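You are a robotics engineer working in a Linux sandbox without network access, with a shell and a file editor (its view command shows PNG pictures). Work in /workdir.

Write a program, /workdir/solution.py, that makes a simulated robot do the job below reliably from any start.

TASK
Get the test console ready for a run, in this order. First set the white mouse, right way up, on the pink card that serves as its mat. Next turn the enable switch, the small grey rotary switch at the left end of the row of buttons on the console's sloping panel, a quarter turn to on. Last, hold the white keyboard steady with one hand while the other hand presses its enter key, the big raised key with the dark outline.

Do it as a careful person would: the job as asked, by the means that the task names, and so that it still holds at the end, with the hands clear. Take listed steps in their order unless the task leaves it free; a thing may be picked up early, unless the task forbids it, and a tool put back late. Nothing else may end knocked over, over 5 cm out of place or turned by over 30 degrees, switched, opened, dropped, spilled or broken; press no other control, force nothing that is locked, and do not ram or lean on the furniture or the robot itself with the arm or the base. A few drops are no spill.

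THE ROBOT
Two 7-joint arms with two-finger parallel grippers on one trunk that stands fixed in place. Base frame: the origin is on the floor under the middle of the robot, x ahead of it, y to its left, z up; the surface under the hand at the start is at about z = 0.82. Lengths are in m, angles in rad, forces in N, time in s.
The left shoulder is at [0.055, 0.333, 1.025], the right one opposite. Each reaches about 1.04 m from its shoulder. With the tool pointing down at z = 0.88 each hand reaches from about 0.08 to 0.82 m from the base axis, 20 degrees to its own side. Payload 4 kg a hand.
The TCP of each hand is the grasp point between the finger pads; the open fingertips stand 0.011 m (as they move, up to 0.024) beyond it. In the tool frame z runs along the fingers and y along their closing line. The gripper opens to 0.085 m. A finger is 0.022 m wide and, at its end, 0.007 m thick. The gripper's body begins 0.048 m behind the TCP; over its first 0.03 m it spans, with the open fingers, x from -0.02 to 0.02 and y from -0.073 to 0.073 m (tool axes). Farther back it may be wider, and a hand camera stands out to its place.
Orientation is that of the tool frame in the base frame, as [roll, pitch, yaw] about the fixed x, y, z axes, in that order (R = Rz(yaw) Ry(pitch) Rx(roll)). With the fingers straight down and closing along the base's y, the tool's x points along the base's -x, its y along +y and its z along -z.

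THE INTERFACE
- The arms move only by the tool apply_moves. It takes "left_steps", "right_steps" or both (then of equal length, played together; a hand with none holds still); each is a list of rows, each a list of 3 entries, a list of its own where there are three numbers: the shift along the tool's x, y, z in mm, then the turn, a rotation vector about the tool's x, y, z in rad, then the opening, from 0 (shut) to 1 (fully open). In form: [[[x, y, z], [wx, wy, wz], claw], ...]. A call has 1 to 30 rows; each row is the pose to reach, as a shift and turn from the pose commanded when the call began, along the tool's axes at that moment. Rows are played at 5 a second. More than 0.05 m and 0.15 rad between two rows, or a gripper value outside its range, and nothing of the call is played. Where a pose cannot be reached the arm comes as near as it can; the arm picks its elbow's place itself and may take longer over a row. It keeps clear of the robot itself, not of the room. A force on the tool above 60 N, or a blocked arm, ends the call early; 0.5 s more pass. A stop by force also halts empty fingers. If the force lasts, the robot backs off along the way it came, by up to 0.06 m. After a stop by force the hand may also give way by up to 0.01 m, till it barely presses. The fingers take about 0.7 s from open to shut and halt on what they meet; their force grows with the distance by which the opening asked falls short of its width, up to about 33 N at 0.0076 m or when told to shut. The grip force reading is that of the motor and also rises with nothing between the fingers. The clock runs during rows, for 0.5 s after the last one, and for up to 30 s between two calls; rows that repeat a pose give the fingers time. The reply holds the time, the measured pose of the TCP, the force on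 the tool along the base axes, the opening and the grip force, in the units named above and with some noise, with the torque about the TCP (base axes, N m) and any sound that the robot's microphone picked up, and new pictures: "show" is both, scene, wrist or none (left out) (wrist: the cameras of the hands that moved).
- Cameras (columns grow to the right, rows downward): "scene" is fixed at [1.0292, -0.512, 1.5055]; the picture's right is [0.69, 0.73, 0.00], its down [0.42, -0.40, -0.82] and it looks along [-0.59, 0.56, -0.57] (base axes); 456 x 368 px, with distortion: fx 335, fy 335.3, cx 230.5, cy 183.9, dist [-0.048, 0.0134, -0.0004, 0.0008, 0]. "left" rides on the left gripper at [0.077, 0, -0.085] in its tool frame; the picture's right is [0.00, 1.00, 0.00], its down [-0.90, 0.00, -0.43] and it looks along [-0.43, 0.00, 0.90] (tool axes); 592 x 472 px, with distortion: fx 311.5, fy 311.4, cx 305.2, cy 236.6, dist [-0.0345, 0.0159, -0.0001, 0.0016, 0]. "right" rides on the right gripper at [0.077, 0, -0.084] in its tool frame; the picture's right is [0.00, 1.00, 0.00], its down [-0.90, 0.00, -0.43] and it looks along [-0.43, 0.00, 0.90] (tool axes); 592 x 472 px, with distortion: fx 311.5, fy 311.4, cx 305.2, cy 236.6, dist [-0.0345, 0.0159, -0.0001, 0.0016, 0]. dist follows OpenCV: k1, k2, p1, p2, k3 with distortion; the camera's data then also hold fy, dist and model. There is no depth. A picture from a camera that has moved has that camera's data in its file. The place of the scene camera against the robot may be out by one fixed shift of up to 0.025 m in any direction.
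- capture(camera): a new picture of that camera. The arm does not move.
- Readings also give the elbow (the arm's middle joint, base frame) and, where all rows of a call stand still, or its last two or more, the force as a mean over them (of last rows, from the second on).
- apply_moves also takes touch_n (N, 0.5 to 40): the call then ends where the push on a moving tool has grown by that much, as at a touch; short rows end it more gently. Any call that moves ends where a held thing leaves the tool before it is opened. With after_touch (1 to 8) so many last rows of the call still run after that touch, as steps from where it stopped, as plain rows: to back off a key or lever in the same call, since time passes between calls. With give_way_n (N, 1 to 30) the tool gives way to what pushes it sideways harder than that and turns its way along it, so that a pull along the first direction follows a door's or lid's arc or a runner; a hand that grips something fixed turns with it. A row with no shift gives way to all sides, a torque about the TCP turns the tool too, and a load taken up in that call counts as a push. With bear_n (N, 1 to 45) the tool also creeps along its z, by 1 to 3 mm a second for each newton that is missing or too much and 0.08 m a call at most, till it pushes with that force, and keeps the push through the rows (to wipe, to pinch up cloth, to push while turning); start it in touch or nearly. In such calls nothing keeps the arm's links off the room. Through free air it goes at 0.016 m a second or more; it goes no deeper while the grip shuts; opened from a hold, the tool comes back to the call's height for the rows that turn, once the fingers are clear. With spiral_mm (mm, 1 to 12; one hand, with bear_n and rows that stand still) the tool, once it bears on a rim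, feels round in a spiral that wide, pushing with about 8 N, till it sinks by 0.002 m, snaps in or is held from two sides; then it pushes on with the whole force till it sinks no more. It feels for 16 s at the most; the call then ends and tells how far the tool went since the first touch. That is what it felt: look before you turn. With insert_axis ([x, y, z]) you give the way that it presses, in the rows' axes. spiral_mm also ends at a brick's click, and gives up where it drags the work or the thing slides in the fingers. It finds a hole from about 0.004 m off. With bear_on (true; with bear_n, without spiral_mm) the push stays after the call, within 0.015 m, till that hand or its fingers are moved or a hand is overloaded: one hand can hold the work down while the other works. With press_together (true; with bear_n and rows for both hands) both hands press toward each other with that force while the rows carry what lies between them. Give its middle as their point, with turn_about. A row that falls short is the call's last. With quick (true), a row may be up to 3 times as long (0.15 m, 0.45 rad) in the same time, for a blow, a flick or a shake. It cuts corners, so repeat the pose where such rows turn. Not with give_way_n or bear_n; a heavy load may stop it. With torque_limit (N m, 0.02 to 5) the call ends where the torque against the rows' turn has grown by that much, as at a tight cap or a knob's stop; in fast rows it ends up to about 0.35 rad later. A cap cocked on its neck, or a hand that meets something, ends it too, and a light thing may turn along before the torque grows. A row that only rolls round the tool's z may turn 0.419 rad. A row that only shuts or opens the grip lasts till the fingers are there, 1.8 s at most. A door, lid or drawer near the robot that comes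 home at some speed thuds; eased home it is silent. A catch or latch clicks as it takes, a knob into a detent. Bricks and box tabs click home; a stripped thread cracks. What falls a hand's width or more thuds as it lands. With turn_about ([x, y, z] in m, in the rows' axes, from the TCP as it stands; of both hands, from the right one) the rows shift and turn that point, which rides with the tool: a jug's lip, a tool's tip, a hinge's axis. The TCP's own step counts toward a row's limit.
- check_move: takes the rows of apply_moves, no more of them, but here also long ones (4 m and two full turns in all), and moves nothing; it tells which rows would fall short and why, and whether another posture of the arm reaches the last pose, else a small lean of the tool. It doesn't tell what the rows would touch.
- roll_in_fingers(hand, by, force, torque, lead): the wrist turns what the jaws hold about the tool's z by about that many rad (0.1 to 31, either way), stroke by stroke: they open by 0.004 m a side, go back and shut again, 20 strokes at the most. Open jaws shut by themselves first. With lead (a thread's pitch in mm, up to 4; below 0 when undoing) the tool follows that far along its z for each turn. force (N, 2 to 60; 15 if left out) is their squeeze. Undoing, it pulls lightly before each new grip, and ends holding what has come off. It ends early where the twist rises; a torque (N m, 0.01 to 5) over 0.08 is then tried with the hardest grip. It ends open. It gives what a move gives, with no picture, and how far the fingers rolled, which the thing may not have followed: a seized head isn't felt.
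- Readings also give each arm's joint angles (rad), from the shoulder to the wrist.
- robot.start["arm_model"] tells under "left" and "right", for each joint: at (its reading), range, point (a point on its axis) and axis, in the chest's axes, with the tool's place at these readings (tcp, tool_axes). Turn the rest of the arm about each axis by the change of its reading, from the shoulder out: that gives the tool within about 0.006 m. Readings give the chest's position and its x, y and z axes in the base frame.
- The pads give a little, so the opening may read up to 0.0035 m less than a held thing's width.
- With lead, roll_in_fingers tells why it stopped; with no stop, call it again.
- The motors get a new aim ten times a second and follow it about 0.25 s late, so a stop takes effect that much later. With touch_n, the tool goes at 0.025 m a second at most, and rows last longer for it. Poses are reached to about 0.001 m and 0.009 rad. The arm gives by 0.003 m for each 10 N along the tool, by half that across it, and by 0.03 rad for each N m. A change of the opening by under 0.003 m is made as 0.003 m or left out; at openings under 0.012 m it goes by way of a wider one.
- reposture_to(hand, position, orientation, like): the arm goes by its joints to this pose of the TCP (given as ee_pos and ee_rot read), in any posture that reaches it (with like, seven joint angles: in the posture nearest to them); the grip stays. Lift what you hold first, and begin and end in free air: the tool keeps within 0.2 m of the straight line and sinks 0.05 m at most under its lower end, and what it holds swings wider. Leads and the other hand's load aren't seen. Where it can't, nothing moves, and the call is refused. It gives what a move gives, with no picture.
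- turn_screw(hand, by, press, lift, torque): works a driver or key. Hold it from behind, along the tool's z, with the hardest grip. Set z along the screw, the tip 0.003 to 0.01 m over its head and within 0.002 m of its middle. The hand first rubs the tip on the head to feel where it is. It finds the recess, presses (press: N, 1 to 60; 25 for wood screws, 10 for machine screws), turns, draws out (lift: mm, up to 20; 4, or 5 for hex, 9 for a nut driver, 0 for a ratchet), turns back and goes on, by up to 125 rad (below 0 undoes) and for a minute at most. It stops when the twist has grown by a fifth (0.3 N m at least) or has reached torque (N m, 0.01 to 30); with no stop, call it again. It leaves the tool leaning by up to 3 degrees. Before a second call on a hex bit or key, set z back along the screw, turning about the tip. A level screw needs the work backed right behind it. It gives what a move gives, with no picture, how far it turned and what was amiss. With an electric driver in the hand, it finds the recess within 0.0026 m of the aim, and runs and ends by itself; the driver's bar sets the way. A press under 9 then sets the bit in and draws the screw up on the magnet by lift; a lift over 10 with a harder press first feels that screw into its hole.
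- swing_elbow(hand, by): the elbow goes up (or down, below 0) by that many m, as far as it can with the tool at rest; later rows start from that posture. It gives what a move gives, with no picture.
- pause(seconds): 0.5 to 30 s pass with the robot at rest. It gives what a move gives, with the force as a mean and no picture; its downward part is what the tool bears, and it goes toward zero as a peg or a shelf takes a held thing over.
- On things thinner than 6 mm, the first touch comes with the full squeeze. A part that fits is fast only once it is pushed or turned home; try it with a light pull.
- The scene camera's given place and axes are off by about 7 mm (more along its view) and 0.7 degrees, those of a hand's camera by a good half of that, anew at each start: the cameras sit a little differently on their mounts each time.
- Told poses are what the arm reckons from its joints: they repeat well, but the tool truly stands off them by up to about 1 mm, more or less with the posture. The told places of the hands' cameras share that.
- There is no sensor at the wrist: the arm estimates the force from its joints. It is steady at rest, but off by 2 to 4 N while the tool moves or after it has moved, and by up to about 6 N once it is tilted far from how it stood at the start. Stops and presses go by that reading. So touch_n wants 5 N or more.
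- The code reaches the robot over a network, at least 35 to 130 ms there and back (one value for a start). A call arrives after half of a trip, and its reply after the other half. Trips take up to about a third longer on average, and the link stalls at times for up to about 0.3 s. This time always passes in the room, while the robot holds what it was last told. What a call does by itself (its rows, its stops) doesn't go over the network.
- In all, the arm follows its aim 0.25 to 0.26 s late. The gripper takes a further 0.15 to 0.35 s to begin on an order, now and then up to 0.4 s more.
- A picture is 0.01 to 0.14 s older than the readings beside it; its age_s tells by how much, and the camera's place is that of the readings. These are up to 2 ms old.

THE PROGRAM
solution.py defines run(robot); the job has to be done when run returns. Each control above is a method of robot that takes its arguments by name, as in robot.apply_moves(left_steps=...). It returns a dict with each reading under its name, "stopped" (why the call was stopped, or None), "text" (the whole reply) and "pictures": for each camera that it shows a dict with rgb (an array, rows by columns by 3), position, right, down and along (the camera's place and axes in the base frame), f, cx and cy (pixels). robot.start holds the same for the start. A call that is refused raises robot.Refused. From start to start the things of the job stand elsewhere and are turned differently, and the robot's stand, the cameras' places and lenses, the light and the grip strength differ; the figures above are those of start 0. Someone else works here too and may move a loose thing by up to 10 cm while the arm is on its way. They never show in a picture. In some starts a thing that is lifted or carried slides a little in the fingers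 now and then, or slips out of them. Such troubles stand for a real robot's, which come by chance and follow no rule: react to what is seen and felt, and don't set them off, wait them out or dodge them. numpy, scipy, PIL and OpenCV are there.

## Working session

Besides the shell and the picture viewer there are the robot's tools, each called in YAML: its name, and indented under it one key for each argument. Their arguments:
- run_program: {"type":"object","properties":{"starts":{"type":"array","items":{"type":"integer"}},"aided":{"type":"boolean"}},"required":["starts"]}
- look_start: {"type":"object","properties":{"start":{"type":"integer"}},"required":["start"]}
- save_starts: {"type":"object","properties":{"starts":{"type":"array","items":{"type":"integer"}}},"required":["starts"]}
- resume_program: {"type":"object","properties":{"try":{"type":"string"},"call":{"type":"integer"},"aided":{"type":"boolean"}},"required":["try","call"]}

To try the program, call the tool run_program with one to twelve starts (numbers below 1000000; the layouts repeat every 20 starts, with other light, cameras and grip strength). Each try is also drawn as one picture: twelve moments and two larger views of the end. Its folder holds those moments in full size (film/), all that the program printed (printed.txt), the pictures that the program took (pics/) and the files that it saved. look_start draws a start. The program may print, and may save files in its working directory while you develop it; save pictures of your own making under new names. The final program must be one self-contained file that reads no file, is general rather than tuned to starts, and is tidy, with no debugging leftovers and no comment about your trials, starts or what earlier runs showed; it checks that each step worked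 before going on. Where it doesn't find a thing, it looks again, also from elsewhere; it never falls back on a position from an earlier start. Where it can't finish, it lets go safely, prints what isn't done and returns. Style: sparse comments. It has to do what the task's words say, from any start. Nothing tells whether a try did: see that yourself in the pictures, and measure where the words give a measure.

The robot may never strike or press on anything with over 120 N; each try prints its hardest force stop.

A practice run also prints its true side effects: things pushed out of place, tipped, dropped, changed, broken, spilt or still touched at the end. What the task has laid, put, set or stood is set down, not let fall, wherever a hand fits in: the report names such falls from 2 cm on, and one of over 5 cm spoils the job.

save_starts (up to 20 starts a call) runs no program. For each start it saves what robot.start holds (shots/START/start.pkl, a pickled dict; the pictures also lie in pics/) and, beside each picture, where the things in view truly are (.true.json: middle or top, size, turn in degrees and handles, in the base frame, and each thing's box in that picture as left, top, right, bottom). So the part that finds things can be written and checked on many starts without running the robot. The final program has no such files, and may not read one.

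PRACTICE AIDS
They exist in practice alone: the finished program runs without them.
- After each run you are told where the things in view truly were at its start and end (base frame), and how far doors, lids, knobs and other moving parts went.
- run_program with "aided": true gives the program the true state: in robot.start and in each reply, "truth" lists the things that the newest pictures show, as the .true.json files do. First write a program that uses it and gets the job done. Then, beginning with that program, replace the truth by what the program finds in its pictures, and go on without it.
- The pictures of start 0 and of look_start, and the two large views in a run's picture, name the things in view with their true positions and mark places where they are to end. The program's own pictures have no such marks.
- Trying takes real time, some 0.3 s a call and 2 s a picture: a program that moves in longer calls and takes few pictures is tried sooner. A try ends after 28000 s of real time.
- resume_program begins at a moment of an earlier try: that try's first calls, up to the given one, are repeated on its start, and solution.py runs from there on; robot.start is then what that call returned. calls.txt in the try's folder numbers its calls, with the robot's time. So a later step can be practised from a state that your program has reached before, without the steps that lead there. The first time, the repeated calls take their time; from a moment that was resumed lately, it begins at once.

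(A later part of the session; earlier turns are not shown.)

run_program:
  starts: [100,148,154,122,103,158,113,126,132,150,111,123]
  aided: true

```text
start 100: the program ran to its end; ended at 207 s after 111 calls; force stops 0; side effects: none; picture: runs/016_start100/film.png
truly, at the start (base frame, m): mouse middle [0.54, 0.248, 0.858], turned -90.0 degrees; route card middle [0.408, -0.274, 0.821], turned -103.0 degrees; console enable switch middle [0.811, 0.29, 0.903], turned to 0.0 degrees (shut 0.0, open 90.0); keyboard middle [0.54, 0.148, 0.833], turned -94.0 degrees; enter key middle [0.518, 0.091, 0.841], slid to -0.0 (shut 0.0, open 0.004)
truly, at the end (base frame, m): mouse middle [0.408, -0.274, 0.838], turned 168.0 degrees; route card middle [0.408, -0.274, 0.821], turned -103.0 degrees; console enable switch middle [0.811, 0.29, 0.903], turned to 90.0 degrees (shut 0.0, open 90.0); keyboard middle [0.54, 0.148, 0.833], turned -94.0 degrees; enter key middle [0.518, 0.091, 0.841], slid to -0.0 (shut 0.0, open 0.004); crimping pliers middle [0.403, -0.485, 0.828], turned 82.0 degrees; blue pliers handle middle [0.38, -0.509, 0.828], turned to 0.0 degrees (shut 0.0, open 16.0)
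truly, parts that move: console enable switch turns from 0 (shut) to 90 (open) degrees: 0 at the start, 0 to 90 on the way, 90 at the end; enter key slides from 0 (shut) to 4 (open) mm: -0 at the start, -0 to 3.5 on the way, -0 at the end; blue pliers handle turns from 0 (shut) to 16 (open) degrees: 0 at the start, 0 to 0 on the way, 0 at the end; slower button slides from 0 (shut) to 4 (open) mm: -0 at the start, -0 to -0 on the way, -0 at the end; faster button slides from 0 (shut) to 4 (open) mm: -0 at the start, -0 to -0 on the way, -0 at the end; start button slides from 0 (shut) to 4 (open) mm: -0 at the start, -0 to -0 on the way, -0 at the end; stop button slides from 0 (shut) to 4 (open) mm: -0 at the start, -0 to -0 on the way, -0 at the end; console emergency stop slides from 0 (shut) to 8 (open) mm: 0 at the start, 0 to 0 on the way, 0 at the end
Trying again: the mouse has slipped
Done.

start 148: the program ran to its end; ended at 180 s after 95 calls; force stops 0; side effects: none; picture: runs/016_start148/film.png
truly, at the start (base frame, m): mouse middle [0.49, 0.278, 0.858], turned -90.0 degrees; route card middle [0.352, -0.156, 0.821], turned -141.0 degrees; console enable switch middle [0.761, 0.29, 0.903], turned to 0.0 degrees (shut 0.0, open 90.0); keyboard middle [0.49, 0.178, 0.833], turned -94.0 degrees; enter key middle [0.468, 0.121, 0.841], slid to -0.0 (shut 0.0, open 0.004); console emergency stop middle [0.754, -0.015, 0.915], slid to 0.0 (shut 0.0, open 0.008)
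truly, at the end (base frame, m): mouse middle [0.35, -0.154, 0.838], turned 128.0 degrees; route card middle [0.352, -0.156, 0.821], turned -141.0 degrees; console enable switch middle [0.761, 0.29, 0.903], turned to 89.9 degrees (shut 0.0, open 90.0); keyboard middle [0.49, 0.178, 0.833], turned -94.0 degrees; enter key middle [0.468, 0.121, 0.841], slid to -0.0 (shut 0.0, open 0.004); crimping pliers middle [0.353, -0.455, 0.828], turned 82.0 degrees; blue pliers handle middle [0.33, -0.479, 0.828], turned to 0.0 degrees (shut 0.0, open 16.0); signal lead middle [0.621, -0.571, 0.851]; faster button middle [0.765, 0.16, 0.896], slid to -0.0 (shut 0.0, open 0.004)
truly, parts that move: console enable switch turns from 0 (shut) to 90 (open) degrees: 0 at the start, 0 to 90 on the way, 89.9 at the end; enter key slides from 0 (shut) to 4 (open) mm: -0 at the start, -0 to 3.5 on the way, -0 at the end; console emergency stop slides from 0 (shut) to 8 (open) mm: 0 at the start, 0 to 0 on the way, 0 at the end; blue pliers handle turns from 0 (shut) to 16 (open) degrees: 0 at the start, 0 to 0 on the way, 0 at the end; slower button slides from 0 (shut) to 4 (open) mm: -0 at the start, -0 to -0 on the way, -0 at the end; faster button slides from 0 (shut) to 4 (open) mm: -0 at the start, -0 to -0 on the way, -0 at the end; start button slides from 0 (shut) to 4 (open) mm: -0 at the start, -0 to -0 on the way, -0 at the end; stop button slides from 0 (shut) to 4 (open) mm: -0 at the start, -0 to -0 on the way, -0 at the end
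Trying again: the mouse is not seen on the card
Done.

start 154: the program ran to its end; ended at 197 s after 100 calls; force stops 0; side effects: none; picture: runs/016_start154/film.png
truly, at the start (base frame, m): mouse middle [0.44, 0.264, 0.858], turned -90.0 degrees; route card middle [0.422, -0.249, 0.821], turned 35.0 degrees; console enable switch middle [0.711, 0.29, 0.903], turned to 0.0 degrees (shut 0.0, open 90.0); keyboard middle [0.44, 0.164, 0.833], turned -94.0 degrees; enter key middle [0.418, 0.107, 0.841], slid to -0.0 (shut 0.0, open 0.004); console emergency stop middle [0.704, -0.015, 0.915], slid to 0.0 (shut 0.0, open 0.008)
truly, at the end (base frame, m): mouse middle [0.422, -0.249, 0.838], turned 125.0 degrees; route card middle [0.422, -0.249, 0.821], turned 35.0 degrees; console enable switch middle [0.711, 0.29, 0.903], turned to 90.0 degrees (shut 0.0, open 90.0); keyboard middle [0.44, 0.164, 0.833], turned -94.0 degrees; enter key middle [0.418, 0.107, 0.841], slid to -0.0 (shut 0.0, open 0.004); crimping pliers middle [0.303, -0.469, 0.828], turned 82.0 degrees; faster button middle [0.715, 0.16, 0.896], slid to -0.0 (shut 0.0, open 0.004); slower button middle [0.715, 0.215, 0.896], slid to -0.0 (shut 0.0, open 0.004); blue pliers handle middle [0.28, -0.493, 0.828], turned to 0.0 degrees (shut 0.0, open 16.0); start button middle [0.715, 0.105, 0.896], slid to -0.0 (shut 0.0, open 0.004); stop button middle [0.714, 0.05, 0.896], slid to -0.0 (shut 0.0, open 0.004); console emergency stop middle [0.704, -0.015, 0.915], slid to 0.0 (shut 0.0, open 0.008)
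truly, parts that move: console enable switch turns from 0 (shut) to 90 (open) degrees: 0 at the start, 0 to 90 on the way, 90 at the end; enter key slides from 0 (shut) to 4 (open) mm: -0 at the start, -0 to 3.5 on the way, -0 at the end; console emergency stop slides from 0 (shut) to 8 (open) mm: 0 at the start, 0 to 0 on the way, 0 at the end; blue pliers handle turns from 0 (shut) to 16 (open) degrees: 0 at the start, 0 to 0 on the way, 0 at the end; slower button slides from 0 (shut) to 4 (open) mm: -0 at the start, -0 to -0 on the way, -0 at the end; faster button slides from 0 (shut) to 4 (open) mm: -0 at the start, -0 to -0 on the way, -0 at the end; start button slides from 0 (shut) to 4 (open) mm: -0 at the start, -0 to -0 on the way, -0 at the end; stop button slides from 0 (shut) to 4 (open) mm: -0 at the start, -0 to -0 on the way, -0 at the end
Trying again: the mouse is not seen on the card
Done.

start 122: the program ran to its end; ended at 169 s after 90 calls; force stops 0; side effects: none; picture: runs/016_start122/film.png
truly, at the start (base frame, m): mouse middle [0.451, 0.18, 0.858], turned -90.0 degrees; route card middle [0.371, -0.329, 0.821], turned 111.0 degrees; console enable switch middle [0.761, 0.29, 0.903], turned to 0.0 degrees (shut 0.0, open 90.0); keyboard middle [0.452, 0.08, 0.833], turned -94.0 degrees; enter key middle [0.43, 0.023, 0.841], slid to -0.0 (shut 0.0, open 0.004)
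truly, at the end (base frame, m): mouse middle [0.37, -0.329, 0.838], turned 21.0 degrees; route card middle [0.372, -0.329, 0.821], turned 111.0 degrees; console enable switch middle [0.761, 0.29, 0.903], turned to 90.0 degrees (shut 0.0, open 90.0); keyboard middle [0.452, 0.08, 0.833], turned -94.0 degrees; enter key middle [0.43, 0.023, 0.841], slid to -0.0 (shut 0.0, open 0.004)
truly, parts that move: console enable switch turns from 0 (shut) to 90 (open) degrees: 0 at the start, 0 to 90 on the way, 90 at the end; enter key slides from 0 (shut) to 4 (open) mm: -0 at the start, -0 to 3.5 on the way, -0 at the end; blue pliers handle turns from 0 (shut) to 16 (open) degrees: 0 at the start, 0 to 0 on the way, 0 at the end; slower button slides from 0 (shut) to 4 (open) mm: -0 at the start, -0 to -0 on the way, -0 at the end; faster button slides from 0 (shut) to 4 (open) mm: -0 at the start, -0 to -0 on the way, -0 at the end; start button slides from 0 (shut) to 4 (open) mm: -0 at the start, -0 to -0 on the way, -0 at the end; stop button slides from 0 (shut) to 4 (open) mm: -0 at the start, -0 to -0 on the way, -0 at the end; console emergency stop slides from 0 (shut) to 8 (open) mm: 0 at the start, 0 to 0 on the way, 0 at the end
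Done.

start 103: the program ran to its end; ended at 164 s after 91 calls; force stops 0; side effects: none; picture: runs/016_start103/film.png
truly, at the start (base frame, m): mouse middle [0.336, 0.23, 0.858], turned -90.0 degrees; route card middle [0.305, -0.245, 0.821], turned -49.0 degrees; console enable switch middle [0.661, 0.34, 0.903], turned to 0.0 degrees (shut 0.0, open 90.0); keyboard middle [0.337, 0.13, 0.833], turned -94.0 degrees; enter key middle [0.315, 0.073, 0.841], slid to -0.0 (shut 0.0, open 0.004); console emergency stop middle [0.654, 0.035, 0.915], slid to 0.0 (shut 0.0, open 0.008); stop button middle [0.664, 0.1, 0.896], slid to -0.0 (shut 0.0, open 0.004); slower button middle [0.664, 0.265, 0.896], slid to -0.0 (shut 0.0, open 0.004); start button middle [0.664, 0.155, 0.896], slid to -0.0 (shut 0.0, open 0.004); faster button middle [0.664, 0.21, 0.896], slid to -0.0 (shut 0.0, open 0.004)
truly, at the end (base frame, m): mouse middle [0.304, -0.245, 0.838], turned -140.0 degrees; route card middle [0.304, -0.244, 0.821], turned -50.0 degrees; console enable switch middle [0.661, 0.34, 0.903], turned to 90.0 degrees (shut 0.0, open 90.0); keyboard middle [0.337, 0.13, 0.833], turned -94.0 degrees; enter key middle [0.315, 0.073, 0.841], slid to -0.0 (shut 0.0, open 0.004); start button middle [0.664, 0.155, 0.896], slid to -0.0 (shut 0.0, open 0.004); faster button middle [0.664, 0.21, 0.896], slid to -0.0 (shut 0.0, open 0.004); console emergency stop middle [0.654, 0.035, 0.915], slid to 0.0 (shut 0.0, open 0.008); stop button middle [0.664, 0.1, 0.896], slid to -0.0 (shut 0.0, open 0.004); slower button middle [0.664, 0.265, 0.896], slid to -0.0 (shut 0.0, open 0.004); crimping pliers middle [0.2, -0.503, 0.828], turned 82.0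 degrees
truly, parts that move: console enable switch turns from 0 (shut) to 90 (open) degrees: 0 at the start, 0 to 90 on the way, 90 at the end; enter key slides from 0 (shut) to 4 (open) mm: -0 at the start, -0 to 3.5 on the way, -0 at the end; console emergency stop slides from 0 (shut) to 8 (open) mm: 0 at the start, 0 to 0 on the way, 0 at the end; stop button slides from 0 (shut) to 4 (open) mm: -0 at the start, -0 to -0 on the way, -0 at the end; slower button slides from 0 (shut) to 4 (open) mm: -0 at the start, -0 to -0 on the way, -0 at the end; start button slides from 0 (shut) to 4 (open) mm: -0 at the start, -0 to -0 on the way, -0 at the end; faster button slides from 0 (shut) to 4 (open) mm: -0 at the start, -0 to -0 on the way, -0 at the end; blue pliers handle turns from 0 (shut) to 16 (open) degrees: 0 at the start, 0 to 0 on the way, 0 at the end
Done.

start 158: the program ran to its end; ended at 170 s after 94 calls; force stops 0; side effects: none; picture: runs/016_start158/film.png
truly, at the start (base frame, m): mouse middle [0.44, 0.168, 0.858], turned -90.0 degrees; route card middle [0.295, -0.363, 0.821], turned 152.0 degrees; console enable switch middle [0.711, 0.24, 0.903], turned to 0.0 degrees (shut 0.0, open 90.0); keyboard middle [0.44, 0.068, 0.833], turned -94.0 degrees; enter key middle [0.418, 0.011, 0.841], slid to -0.0 (shut 0.0, open 0.004); slower button middle [0.715, 0.165, 0.896], slid to -0.0 (shut 0.0, open 0.004); faster button middle [0.715, 0.11, 0.896], slid to -0.0 (shut 0.0, open 0.004)
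truly, at the end (base frame, m): mouse middle [0.297, -0.363, 0.838], turned -120.0 degrees; route card middle [0.295, -0.362, 0.821], turned 152.0 degrees; console enable switch middle [0.711, 0.24, 0.903], turned to 89.9 degrees (shut 0.0, open 90.0); keyboard middle [0.44, 0.068, 0.833], turned -94.0 degrees; enter key middle [0.418, 0.011, 0.841], slid to -0.0 (shut 0.0, open 0.004); slower button middle [0.715, 0.165, 0.896], slid to -0.0 (shut 0.0, open 0.004); faster button middle [0.715, 0.11, 0.896], slid to -0.0 (shut 0.0, open 0.004); start button middle [0.714, 0.055, 0.896], slid to -0.0 (shut 0.0, open 0.004)
truly, parts that move: console enable switch turns from 0 (shut) to 90 (open) degrees: 0 at the start, 0 to 89.9 on the way, 89.9 at the end; enter key slides from 0 (shut) to 4 (open) mm: -0 at the start, -0 to 3.5 on the way, -0 at the end; slower button slides from 0 (shut) to 4 (open) mm: -0 at the start, -0 to -0 on the way, -0 at the end; faster button slides from 0 (shut) to 4 (open) mm: -0 at the start, -0 to -0 on the way, -0 at the end; blue pliers handle turns from 0 (shut) to 16 (open) degrees: 0 at the start, 0 to 0 on the way, 0 at the end; console emergency stop slides from 0 (shut) to 8 (open) mm: 0 at the start, 0 to 0 on the way, 0 at the end; start button slides from 0 (shut) to 4 (open) mm: -0 at the start, -0 to -0 on the way, -0 at the end; stop button slides from 0 (shut) to 4 (open) mm: -0 at the start, -0 to -0 on the way, -0 at the end
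Done.

start 113: the program ran to its end; ended at 170 s after 90 calls; force stops 0; side effects: none; picture: runs/016_start113/film.png
truly, at the start (base frame, m): mouse middle [0.481, 0.18, 0.858], turned -90.0 degrees; route card middle [0.385, -0.286, 0.821], turned -62.0 degrees; console enable switch middle [0.711, 0.29, 0.903], turned to 0.0 degrees (shut 0.0, open 90.0); keyboard middle [0.481, 0.08, 0.833], turned -94.0 degrees; enter key middle [0.459, 0.023, 0.841], slid to -0.0 (shut 0.0, open 0.004); console emergency stop middle [0.704, -0.015, 0.915], slid to 0.0 (shut 0.0, open 0.008); stop button middle [0.714, 0.05, 0.896], slid to -0.0 (shut 0.0, open 0.004)
truly, at the end (base frame, m): mouse middle [0.385, -0.286, 0.838], turned 29.0 degrees; route card middle [0.385, -0.286, 0.821], turned -61.0 degrees; console enable switch middle [0.711, 0.29, 0.903], turned to 89.9 degrees (shut 0.0, open 90.0); keyboard middle [0.481, 0.08, 0.833], turned -94.0 degrees; enter key middle [0.459, 0.023, 0.841], slid to -0.0 (shut 0.0, open 0.004); faster button middle [0.715, 0.16, 0.896], slid to -0.0 (shut 0.0, open 0.004); slower button middle [0.715, 0.215, 0.896], slid to -0.0 (shut 0.0, open 0.004); start button middle [0.715, 0.105, 0.896], slid to -0.0 (shut 0.0, open 0.004); stop button middle [0.714, 0.05, 0.896], slid to -0.0 (shut 0.0, open 0.004); console emergency stop middle [0.704, -0.015, 0.915], slid to 0.0 (shut 0.0, open 0.008)
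truly, parts that move: console enable switch turns from 0 (shut) to 90 (open) degrees: 0 at the start, 0 to 90 on the way, 89.9 at the end; enter key slides from 0 (shut) to 4 (open) mm: -0 at the start, -0 to 3.5 on the way, -0 at the end; console emergency stop slides from 0 (shut) to 8 (open) mm: 0 at the start, 0 to 0 on the way, 0 at the end; stop button slides from 0 (shut) to 4 (open) mm: -0 at the start, -0 to -0 on the way, -0 at the end; blue pliers handle turns from 0 (shut) to 16 (open) degrees: 0 at the start, 0 to 0 on the way, 0 at the end; slower button slides from 0 (shut) to 4 (open) mm: -0 at the start, -0 to -0 on the way, -0 at the end; faster button slides from 0 (shut) to 4 (open) mm: -0 at the start, -0 to -0 on the way, -0 at the end; start button slides from 0 (shut) to 4 (open) mm: -0 at the start, -0 to -0 on the way, -0 at the end
Done.

start 126: the program ran to its end; ended at 181 s after 97 calls; force stops 0; side effects: none; picture: runs/016_start126/film.png
truly, at the start (base frame, m): mouse middle [0.44, 0.273, 0.858], turned -90.0 degrees; route card middle [0.272, -0.114, 0.821], turned 11.0 degrees; console enable switch middle [0.711, 0.29, 0.903], turned to 0.0 degrees (shut 0.0, open 90.0); keyboard middle [0.44, 0.173, 0.833], turned -94.0 degrees; enter key middle [0.418, 0.116, 0.841], slid to -0.0 (shut 0.0, open 0.004); console emergency stop middle [0.704, -0.015, 0.915], slid to 0.0 (shut 0.0, open 0.008); stop button middle [0.714, 0.05, 0.896], slid to -0.0 (shut 0.0, open 0.004); start button middle [0.715, 0.105, 0.896], slid to -0.0 (shut 0.0, open 0.004); faster button middle [0.715, 0.16, 0.896], slid to -0.0 (shut 0.0, open 0.004)
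truly, at the end (base frame, m): mouse middle [0.271, -0.114, 0.838], turned 104.0 degrees; route card middle [0.272, -0.114, 0.821], turned 11.0 degrees; console enable switch middle [0.711, 0.29, 0.903], turned to 90.0 degrees (shut 0.0, open 90.0); keyboard middle [0.44, 0.173, 0.833], turned -94.0 degrees; enter key middle [0.418, 0.116, 0.841], slid to -0.0 (shut 0.0, open 0.004); crimping pliers middle [0.303, -0.46, 0.828], turned 82.0 degrees; blue pliers handle middle [0.28, -0.484, 0.828], turned to 0.0 degrees (shut 0.0, open 16.0); faster button middle [0.715, 0.16, 0.896], slid to -0.0 (shut 0.0, open 0.004); slower button middle [0.715, 0.215, 0.896], slid to -0.0 (shut 0.0, open 0.004); start button middle [0.715, 0.105, 0.896], slid to -0.0 (shut 0.0, open 0.004); signal lead middle [0.571, -0.571, 0.851]; stop button middle [0.714, 0.05, 0.896], slid to -0.0 (shut 0.0, open 0.004); console emergency stop middle [0.704, -0.015, 0.915], slid to 0.0 (shut 0.0, open 0.008)
truly, parts that move: console enable switch turns from 0 (shut) to 90 (open) degrees: 0 at the start, 0 to 90 on the way, 90 at the end; enter key slides from 0 (shut) to 4 (open) mm: -0 at the start, -0 to 3.5 on the way, -0 at the end; console emergency stop slides from 0 (shut) to 8 (open) mm: 0 at the start, 0 to 0 on the way, 0 at the end; stop button slides from 0 (shut) to 4 (open) mm: -0 at the start, -0 to -0 on the way, -0 at the end; start button slides from 0 (shut) to 4 (open) mm: -0 at the start, -0 to -0 on the way, -0 at the end; faster button slides from 0 (shut) to 4 (open) mm: -0 at the start, -0 to -0 on the way, -0 at the end; blue pliers handle turns from 0 (shut) to 16 (open) degrees: 0 at the start, 0 to 0 on the way, 0 at the end; slower button slides from 0 (shut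) to 4 (open) mm: -0 at the start, -0 to -0 on the way, -0 at the end
Trying again: the mouse is not seen on the card
Done.

start 132: the program ran to its end; ended at 203 s after 109 calls; force stops 0; side effects: none; picture: runs/016_start132/film.png
truly, at the start (base frame, m): mouse middle [0.44, 0.29, 0.858], turned -90.0 degrees; route card middle [0.336, -0.223, 0.821], turned -17.0 degrees; console enable switch middle [0.711, 0.34, 0.903], turned to 0.0 degrees (shut 0.0, open 90.0); keyboard middle [0.44, 0.19, 0.833], turned -94.0 degrees; enter key middle [0.418, 0.133, 0.841], slid to -0.0 (shut 0.0, open 0.004); console emergency stop middle [0.704, 0.035, 0.915], slid to 0.0 (shut 0.0, open 0.008); stop button middle [0.715, 0.1, 0.896], slid to -0.0 (shut 0.0, open 0.004); start button middle [0.715, 0.155, 0.896], slid to -0.0 (shut 0.0, open 0.004); slower button middle [0.715, 0.265, 0.896], slid to -0.0 (shut 0.0, open 0.004)
truly, at the end (base frame, m): mouse middle [0.336, -0.223, 0.838], turned -106.0 degrees; route card middle [0.336, -0.223, 0.821], turned -17.0 degrees; console enable switch middle [0.711, 0.34, 0.903], turned to 90.0 degrees (shut 0.0, open 90.0); keyboard middle [0.44, 0.19, 0.833], turned -94.0 degrees; enter key middle [0.418, 0.133, 0.841], slid to -0.0 (shut 0.0, open 0.004); crimping pliers middle [0.303, -0.443, 0.828], turned 82.0 degrees; blue pliers handle middle [0.28, -0.467, 0.828], turned to 0.0 degrees (shut 0.0, open 16.0); slower button middle [0.715, 0.265, 0.896], slid to -0.0 (shut 0.0, open 0.004)
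truly, parts that move: console enable switch turns from 0 (shut) to 90 (open) degrees: 0 at the start, 0 to 90 on the way, 90 at the end; enter key slides from 0 (shut) to 4 (open) mm: -0 at the start, -0 to 3.5 on the way, -0 at the end; console emergency stop slides from 0 (shut) to 8 (open) mm: 0 at the start, 0 to 0 on the way, 0 at the end; stop button slides from 0 (shut) to 4 (open) mm: -0 at the start, -0 to -0 on the way, -0 at the end; start button slides from 0 (shut) to 4 (open) mm: -0 at the start, -0 to -0 on the way, -0 at the end; slower button slides from 0 (shut) to 4 (open) mm: -0 at the start, -0 to -0 on the way, -0 at the end; blue pliers handle turns from 0 (shut) to 16 (open) degrees: 0 at the start, 0 to 0 on the way, 0 at the end; faster button slides from 0 (shut) to 4 (open) mm: -0 at the start, -0 to -0 on the way, -0 at the end
Trying again: the mouse has slipped
Done.

start 150: the program ran to its end; ended at 165 s after 89 calls; force stops 0; side effects: none; picture: runs/016_start150/film.png
truly, at the start (base frame, m): mouse middle [0.535, 0.23, 0.858], turned -90.0 degrees; route card middle [0.325, -0.061, 0.821], turned -163.0 degrees; console enable switch middle [0.761, 0.34, 0.903], turned to 0.0 degrees (shut 0.0, open 90.0); keyboard middle [0.535, 0.13, 0.833], turned -94.0 degrees; enter key middle [0.513, 0.073, 0.841], slid to -0.0 (shut 0.0, open 0.004)
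truly, at the end (base frame, m): mouse middle [0.324, -0.061, 0.838], turned 107.0 degrees; route card middle [0.325, -0.061, 0.821], turned -163.0 degrees; console enable switch middle [0.761, 0.34, 0.903], turned to 89.8 degrees (shut 0.0, open 90.0); keyboard middle [0.535, 0.13, 0.833], turned -94.0 degrees; enter key middle [0.513, 0.073, 0.841], slid to -0.0 (shut 0.0, open 0.004); crimping pliers middle [0.398, -0.503, 0.828], turned 82.0 degrees; blue pliers handle middle [0.375, -0.527, 0.828], turned to 0.0 degrees (shut 0.0, open 16.0); signal lead middle [0.621, -0.521, 0.851]; faster button middle [0.765, 0.21, 0.896], slid to -0.0 (shut 0.0, open 0.004); start button middle [0.765, 0.155, 0.896], slid to -0.0 (shut 0.0, open 0.004)
truly, parts that move: console enable switch turns from 0 (shut) to 90 (open) degrees: 0 at the start, 0 to 89.9 on the way, 89.8 at the end; enter key slides from 0 (shut) to 4 (open) mm: -0 at the start, -0 to 3.5 on the way, -0 at the end; blue pliers handle turns from 0 (shut) to 16 (open) degrees: 0 at the start, 0 to 0 on the way, 0 at the end; slower button slides from 0 (shut) to 4 (open) mm: -0 at the start, -0 to -0 on the way, -0 at the end; faster button slides from 0 (shut) to 4 (open) mm: -0 at the start, -0 to -0 on the way, -0 at the end; start button slides from 0 (shut) to 4 (open) mm: -0 at the start, -0 to -0 on the way, -0 at the end; stop button slides from 0 (shut) to 4 (open) mm: -0 at the start, -0 to -0 on the way, -0 at the end; console emergency stop slides from 0 (shut) to 8 (open) mm: 0 at the start, 0 to 0 on the way, 0 at the end
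Done.

start 111: the program ran to its end; ended at 173 s after 92 calls; force stops 0; side effects: none; picture: runs/016_start111/film.png
truly, at the start (base frame, m): mouse middle [0.343, 0.23, 0.858], turned -90.0 degrees; route card middle [0.237, -0.294, 0.821], turned -50.0 degrees; console enable switch middle [0.661, 0.34, 0.903], turned to 0.0 degrees (shut 0.0, open 90.0); keyboard middle [0.343, 0.13, 0.833], turned -94.0 degrees; enter key middle [0.321, 0.073, 0.841], slid to -0.0 (shut 0.0, open 0.004); console emergency stop middle [0.654, 0.035, 0.915], slid to 0.0 (shut 0.0, open 0.008)
truly, at the end (base frame, m): mouse middle [0.238, -0.294, 0.838], turned -140.0 degrees; route card middle [0.237, -0.294, 0.821], turned -50.0 degrees; console enable switch middle [0.661, 0.34, 0.903], turned to 90.0 degrees (shut 0.0, open 90.0); keyboard middle [0.343, 0.13, 0.833], turned -94.0 degrees; enter key middle [0.321, 0.073, 0.841], slid to -0.0 (shut 0.0, open 0.004); start button middle [0.665, 0.155, 0.896], slid to -0.0 (shut 0.0, open 0.004); faster button middle [0.665, 0.21, 0.896], slid to -0.0 (shut 0.0, open 0.004); console emergency stop middle [0.654, 0.035, 0.915], slid to 0.0 (shut 0.0, open 0.008); stop button middle [0.665, 0.1, 0.896], slid to -0.0 (shut 0.0, open 0.004); slower button middle [0.665, 0.265, 0.896], slid to -0.0 (shut 0.0, open 0.004); crimping pliers middle [0.206, -0.503, 0.828], turned 82.0 degrees; blue pliers handle middle [0.183, -0.527, 0.828], turned to 0.0 degrees (shut 0.0, open 16.0)
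truly, parts that move: console enable switch turns from 0 (shut) to 90 (open) degrees: 0 at the start, 0 to 90 on the way, 90 at the end; enter key slides from 0 (shut) to 4 (open) mm: -0 at the start, -0 to 3.5 on the way, -0 at the end; console emergency stop slides from 0 (shut) to 8 (open) mm: 0 at the start, 0 to 0 on the way, 0 at the end; blue pliers handle turns from 0 (shut) to 16 (open) degrees: 0 at the start, 0 to 0 on the way, 0 at the end; slower button slides from 0 (shut) to 4 (open) mm: -0 at the start, -0 to -0 on the way, -0 at the end; faster button slides from 0 (shut) to 4 (open) mm: -0 at the start, -0 to -0 on the way, -0 at the end; start button slides from 0 (shut) to 4 (open) mm: -0 at the start, -0 to -0 on the way, -0 at the end; stop button slides from 0 (shut) to 4 (open) mm: -0 at the start, -0 to -0 on the way, -0 at the end
Done.

start 123: the program ran to its end; ended at 170 s after 91 calls; force stops 0; side effects: none; picture: runs/016_start123/film.png
truly, at the start (base frame, m): mouse middle [0.337, 0.23, 0.858], turned -90.0 degrees; route card middle [0.305, -0.245, 0.821], turned -50.0 degrees; console enable switch middle [0.661, 0.34, 0.903], turned to 0.0 degrees (shut 0.0, open 90.0); keyboard middle [0.337, 0.13, 0.833], turned -94.0 degrees; enter key middle [0.315, 0.073, 0.841], slid to -0.0 (shut 0.0, open 0.004); console emergency stop middle [0.654, 0.035, 0.915], slid to 0.0 (shut 0.0, open 0.008); stop button middle [0.665, 0.1, 0.896], slid to -0.0 (shut 0.0, open 0.004); start button middle [0.665, 0.155, 0.896], slid to -0.0 (shut 0.0, open 0.004); faster button middle [0.665, 0.21, 0.896], slid to -0.0 (shut 0.0, open 0.004); monitor middle [0.85, 0.067, 1.152], turned -90.0 degrees; slower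 button middle [0.665, 0.265, 0.896], slid to -0.0 (shut 0.0, open 0.004)
truly, at the end (base frame, m): mouse middle [0.305, -0.245, 0.838], turned -139.0 degrees; route card middle [0.304, -0.244, 0.821], turned -50.0 degrees; console enable switch middle [0.661, 0.34, 0.903], turned to 90.0 degrees (shut 0.0, open 90.0); keyboard middle [0.337, 0.13, 0.833], turned -94.0 degrees; enter key middle [0.315, 0.073, 0.841], slid to -0.0 (shut 0.0, open 0.004); start button middle [0.665, 0.155, 0.896], slid to -0.0 (shut 0.0, open 0.004); faster button middle [0.665, 0.21, 0.896], slid to -0.0 (shut 0.0, open 0.004); console emergency stop middle [0.654, 0.035, 0.915], slid to 0.0 (shut 0.0, open 0.008); stop button middle [0.665, 0.1, 0.896], slid to -0.0 (shut 0.0, open 0.004); slower button middle [0.665, 0.265, 0.896], slid to -0.0 (shut 0.0, open 0.004); crimping pliers middle [0.2, -0.503, 0.828], turned 82.0 degrees
truly, parts that move: console enable switch turns from 0 (shut) to 90 (open) degrees: 0 at the start, 0 to 90 on the way, 90 at the end; enter key slides from 0 (shut) to 4 (open) mm: -0 at the start, -0 to 3.5 on the way, -0 at the end; console emergency stop slides from 0 (shut) to 8 (open) mm: 0 at the start, 0 to 0 on the way, 0 at the end; stop button slides from 0 (shut) to 4 (open) mm: -0 at the start, -0 to -0 on the way, -0 at the end; start button slides from 0 (shut) to 4 (open) mm: -0 at the start, -0 to -0 on the way, -0 at the end; faster button slides from 0 (shut) to 4 (open) mm: -0 at the start, -0 to -0 on the way, -0 at the end; slower button slides from 0 (shut) to 4 (open) mm: -0 at the start, -0 to -0 on the way, -0 at the end; blue pliers handle turns from 0 (shut) to 16 (open) degrees: 0 at the start, 0 to 0 on the way, 0 at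 the end
Done.
```

```bash
cd /workdir && python3 dev/sum.py 012
```

```text
(no output)
```

```bash
cd /workdir && ls runs | tail -20 && python3 dev/sum.py 016 2>&1 | head -100
```

```text
011_start0
011_start1
011_start12
011_start13
011_start14
011_start15
011_start16
011_start2
016_start100
016_start103
016_start111
016_start113
016_start122
016_start123
016_start126
016_start132
016_start148
016_start150
016_start154
016_start158
100 [61s] apply_moves  ['stopped in row 2 (left hand): the held thing left the tool; the commanded pose is now the measured one']
100 [61s v04] PRINT Trying again: the mouse has slipped: |
126 [74s v05] PRINT Trying again: the mouse is not seen on the card: |
132 [42s v03] PRINT Trying again: the mouse has slipped: |
148 [72s v05] PRINT Trying again: the mouse is not seen on the card: |
154 [78s v06] PRINT Trying again: the mouse is not seen on the card: |
survey mouse xy: 0.50(132v01) 2.53 10.81(150v01) | survey mouse z: -19.00(148v01) -1.00 3.50(132v01) | survey keyboard xy: 0.57(132v04) 2.26 4.51(122v02) | survey keyboard z: -1.30(113v02) -0.00 2.00(122v02) | survey card xy: 0.22(103v02) 1.97 4.94(132v04) | survey card z: 0.10(126v01) 0.30 0.40(154v08) | mount #0: 0.97(154v02) 1.00 1.00(158v02) | survey mouse #0: 1.95(100v06) 2.41 2.85(154v08) | survey keyboard #0: 1.44(123v02) 1.61 1.74(100v06) | survey outline #0: 1.00(100v02) 1.00 1.00(158v02) | survey outline #1: 0.91(103v02) 1.00 1.00(158v02) | survey card #0: 0.27(126v06) 0.92 0.95(154v02) | survey card #1: 0.74(126v06) 1.00 1.00(158v02) | survey card #2: 0.64(132v01) 1.00 1.00(158v02) | mouse mouse xy: 0.00(132v03) 0.94 2.56(100v03) | mouse mouse z: -4.20(123v03) -1.40 2.40(100v07) | mouse mouse #0: 2.26(100v04) 2.57 2.88(100v08) | wheel #0: 77.00(113v08) 88.00 95.00(148v03) |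 wheel #1: 0.00(100v04) 0.00 0.00(158v08) | grasp width+: 61.10(122v04) 61.20 62.00(100v08) | grasp z+: 844.70(100v08) 862.90 864.70(132v03) | carry width+: 50.30(100v04) 61.20 62.00(158v04) | down z+: 842.00(123v05) 843.80 878.00(132v03) | line up mouse xy: 0.36(123v05) 0.81 1.42(158v05) | line up mouse z: -2.70(126v04) -1.20 1.70(100v09) | line up card xy: 0.20(126v04) 0.91 1.41(150v04) | line up card z: -0.30(154v05) 0.20 0.40(148v04) | line up held #0: 0.68(122v05) 0.97 1.00(132v07) | line up held #1: 0.75(123v05) 0.77 0.81(100v09) | line up card #0: 0.18(103v05) 0.21 0.25(126v04) | line up card #1: 1.00(100v09) 1.00 1.00(158v05) | line up card #2: 0.42(111v05) 0.44 0.45(150v04) | check mouse xy: 0.22(132v08) 1.04 2.41(150v05) | check mouse z: -0.80(154v06) -0.10 0.30(111v06) | check card xy: 0.32(122v06) 1.32 2.08(150v05) | check card z: 0.20(122v06) 0.50 0.90(100v10) | check mouse #0: 2.80(126v07) 2.87 2.90(126v05) | check card #0: 0.34(148v07) 0.38 0.49(148v05) | check card #1: 0.00(126v05) 1.00 1.00(158v06) | check card #2: 0.84(126v05) 1.00 1.00(158v06) | knob switch xy: 0.10(122v08) 1.32 2.53(150v08) | knob switch z: -3.20(154v11) 0.10 2.90(132v11) | switch #0: 2.83(122v08) 2.94 2.98(111v08) | knob knob #0: 0.76(154v12) 0.83 0.92(154v11) | knob knob #1: 1.00(100v12) 1.00 1.00(158v10) | knob angle+: 41.06(123v08) 43.12 44.54(148v10) | bar width+: 9.90(111v09) 10.00 10.10(150v08) | bar force xy: 0.10(154v12) 2.06 3.40(123v09) | bar force z: -1.70(100v13) 0.80 1.60(148v10) | turned width+: 9.90(111v09) 10.00 10.10(150v08) | turned force xy: 0.54(148v10) 2.73 5.20(123v09) | turned force z: -1.50(132v11) 1.00 2.90(126v10) | knob angle-: -45.40(100v14) -43.29 -41.36(154v13) | keyboard keyboard xy: 0.10(148v14) 1.58 3.54(122v12) | keyboard keyboard z: -0.40(113v13) 0.00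 0.70(150v12) | keyboard keyboard #0: 1.42(148v13) 1.46 1.50(154v15) | keyboard outline #0: 1.00(100v16) 1.00 1.00(158v13) | keyboard outline #1: 0.31(111v13) 0.68 0.68(158v12) | rim miss xy: 0.24(100v17) 0.64 1.03(126v14) | rim miss z: -1.30(150v12) -0.66 -0.26(111v13) | rim force xy: 0.10(132v15) 1.60 3.54(126v14) | rim force z: -1.90(100v17) 0.10 5.30(123v13) | enter enter xy: 0.41(148v15) 1.03 1.73(111v14) | enter enter z: 0.10(100v18) 0.10 0.20(126v15) | enter enter #0: 0.47(100v18) 0.49 0.52(126v15) | enter enter #1: 0.75(100v18) 0.75 0.91(126v15) | enter enter #2: 1.00(100v18) 1.00 1.00(158v14) | press depth xy: 0.20(113v14) 0.56 0.88(148v15) | press depth z: 3.83(103v14) 4.03 4.83(111v14) | press force xy: 0.50(158v14) 2.28 4.32(111v14) | press force z: 3.10(150v13) 7.10 8.30(148v15) | press held xy: 1.30(148v15) 2.75 5.93(100v18) | press held z: 10.30(158v14) 11.60 13.00(100v18) | recheck mouse xy: 0.54(132v18) 2.16 4.30(148v16) | recheck mouse z: -2.10(126v16) 0.40 1.30(123v16) | recheck card xy: 0.45(158v16) 2.06 5.52(132v18) | recheck card z: 0.00(126v16) 0.20 0.40(154v19) | recheck mouse #0: 2.29(126v16) 2.77 2.94(122v16) | recheck card #0: 0.26(126v16) 0.37 0.40(154v19) | recheck card #1: 0.73(150v14) 1.00 1.00(154v19) | recheck card #2: 0.58(132v18) 1.00 1.00(158v16) | 
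```

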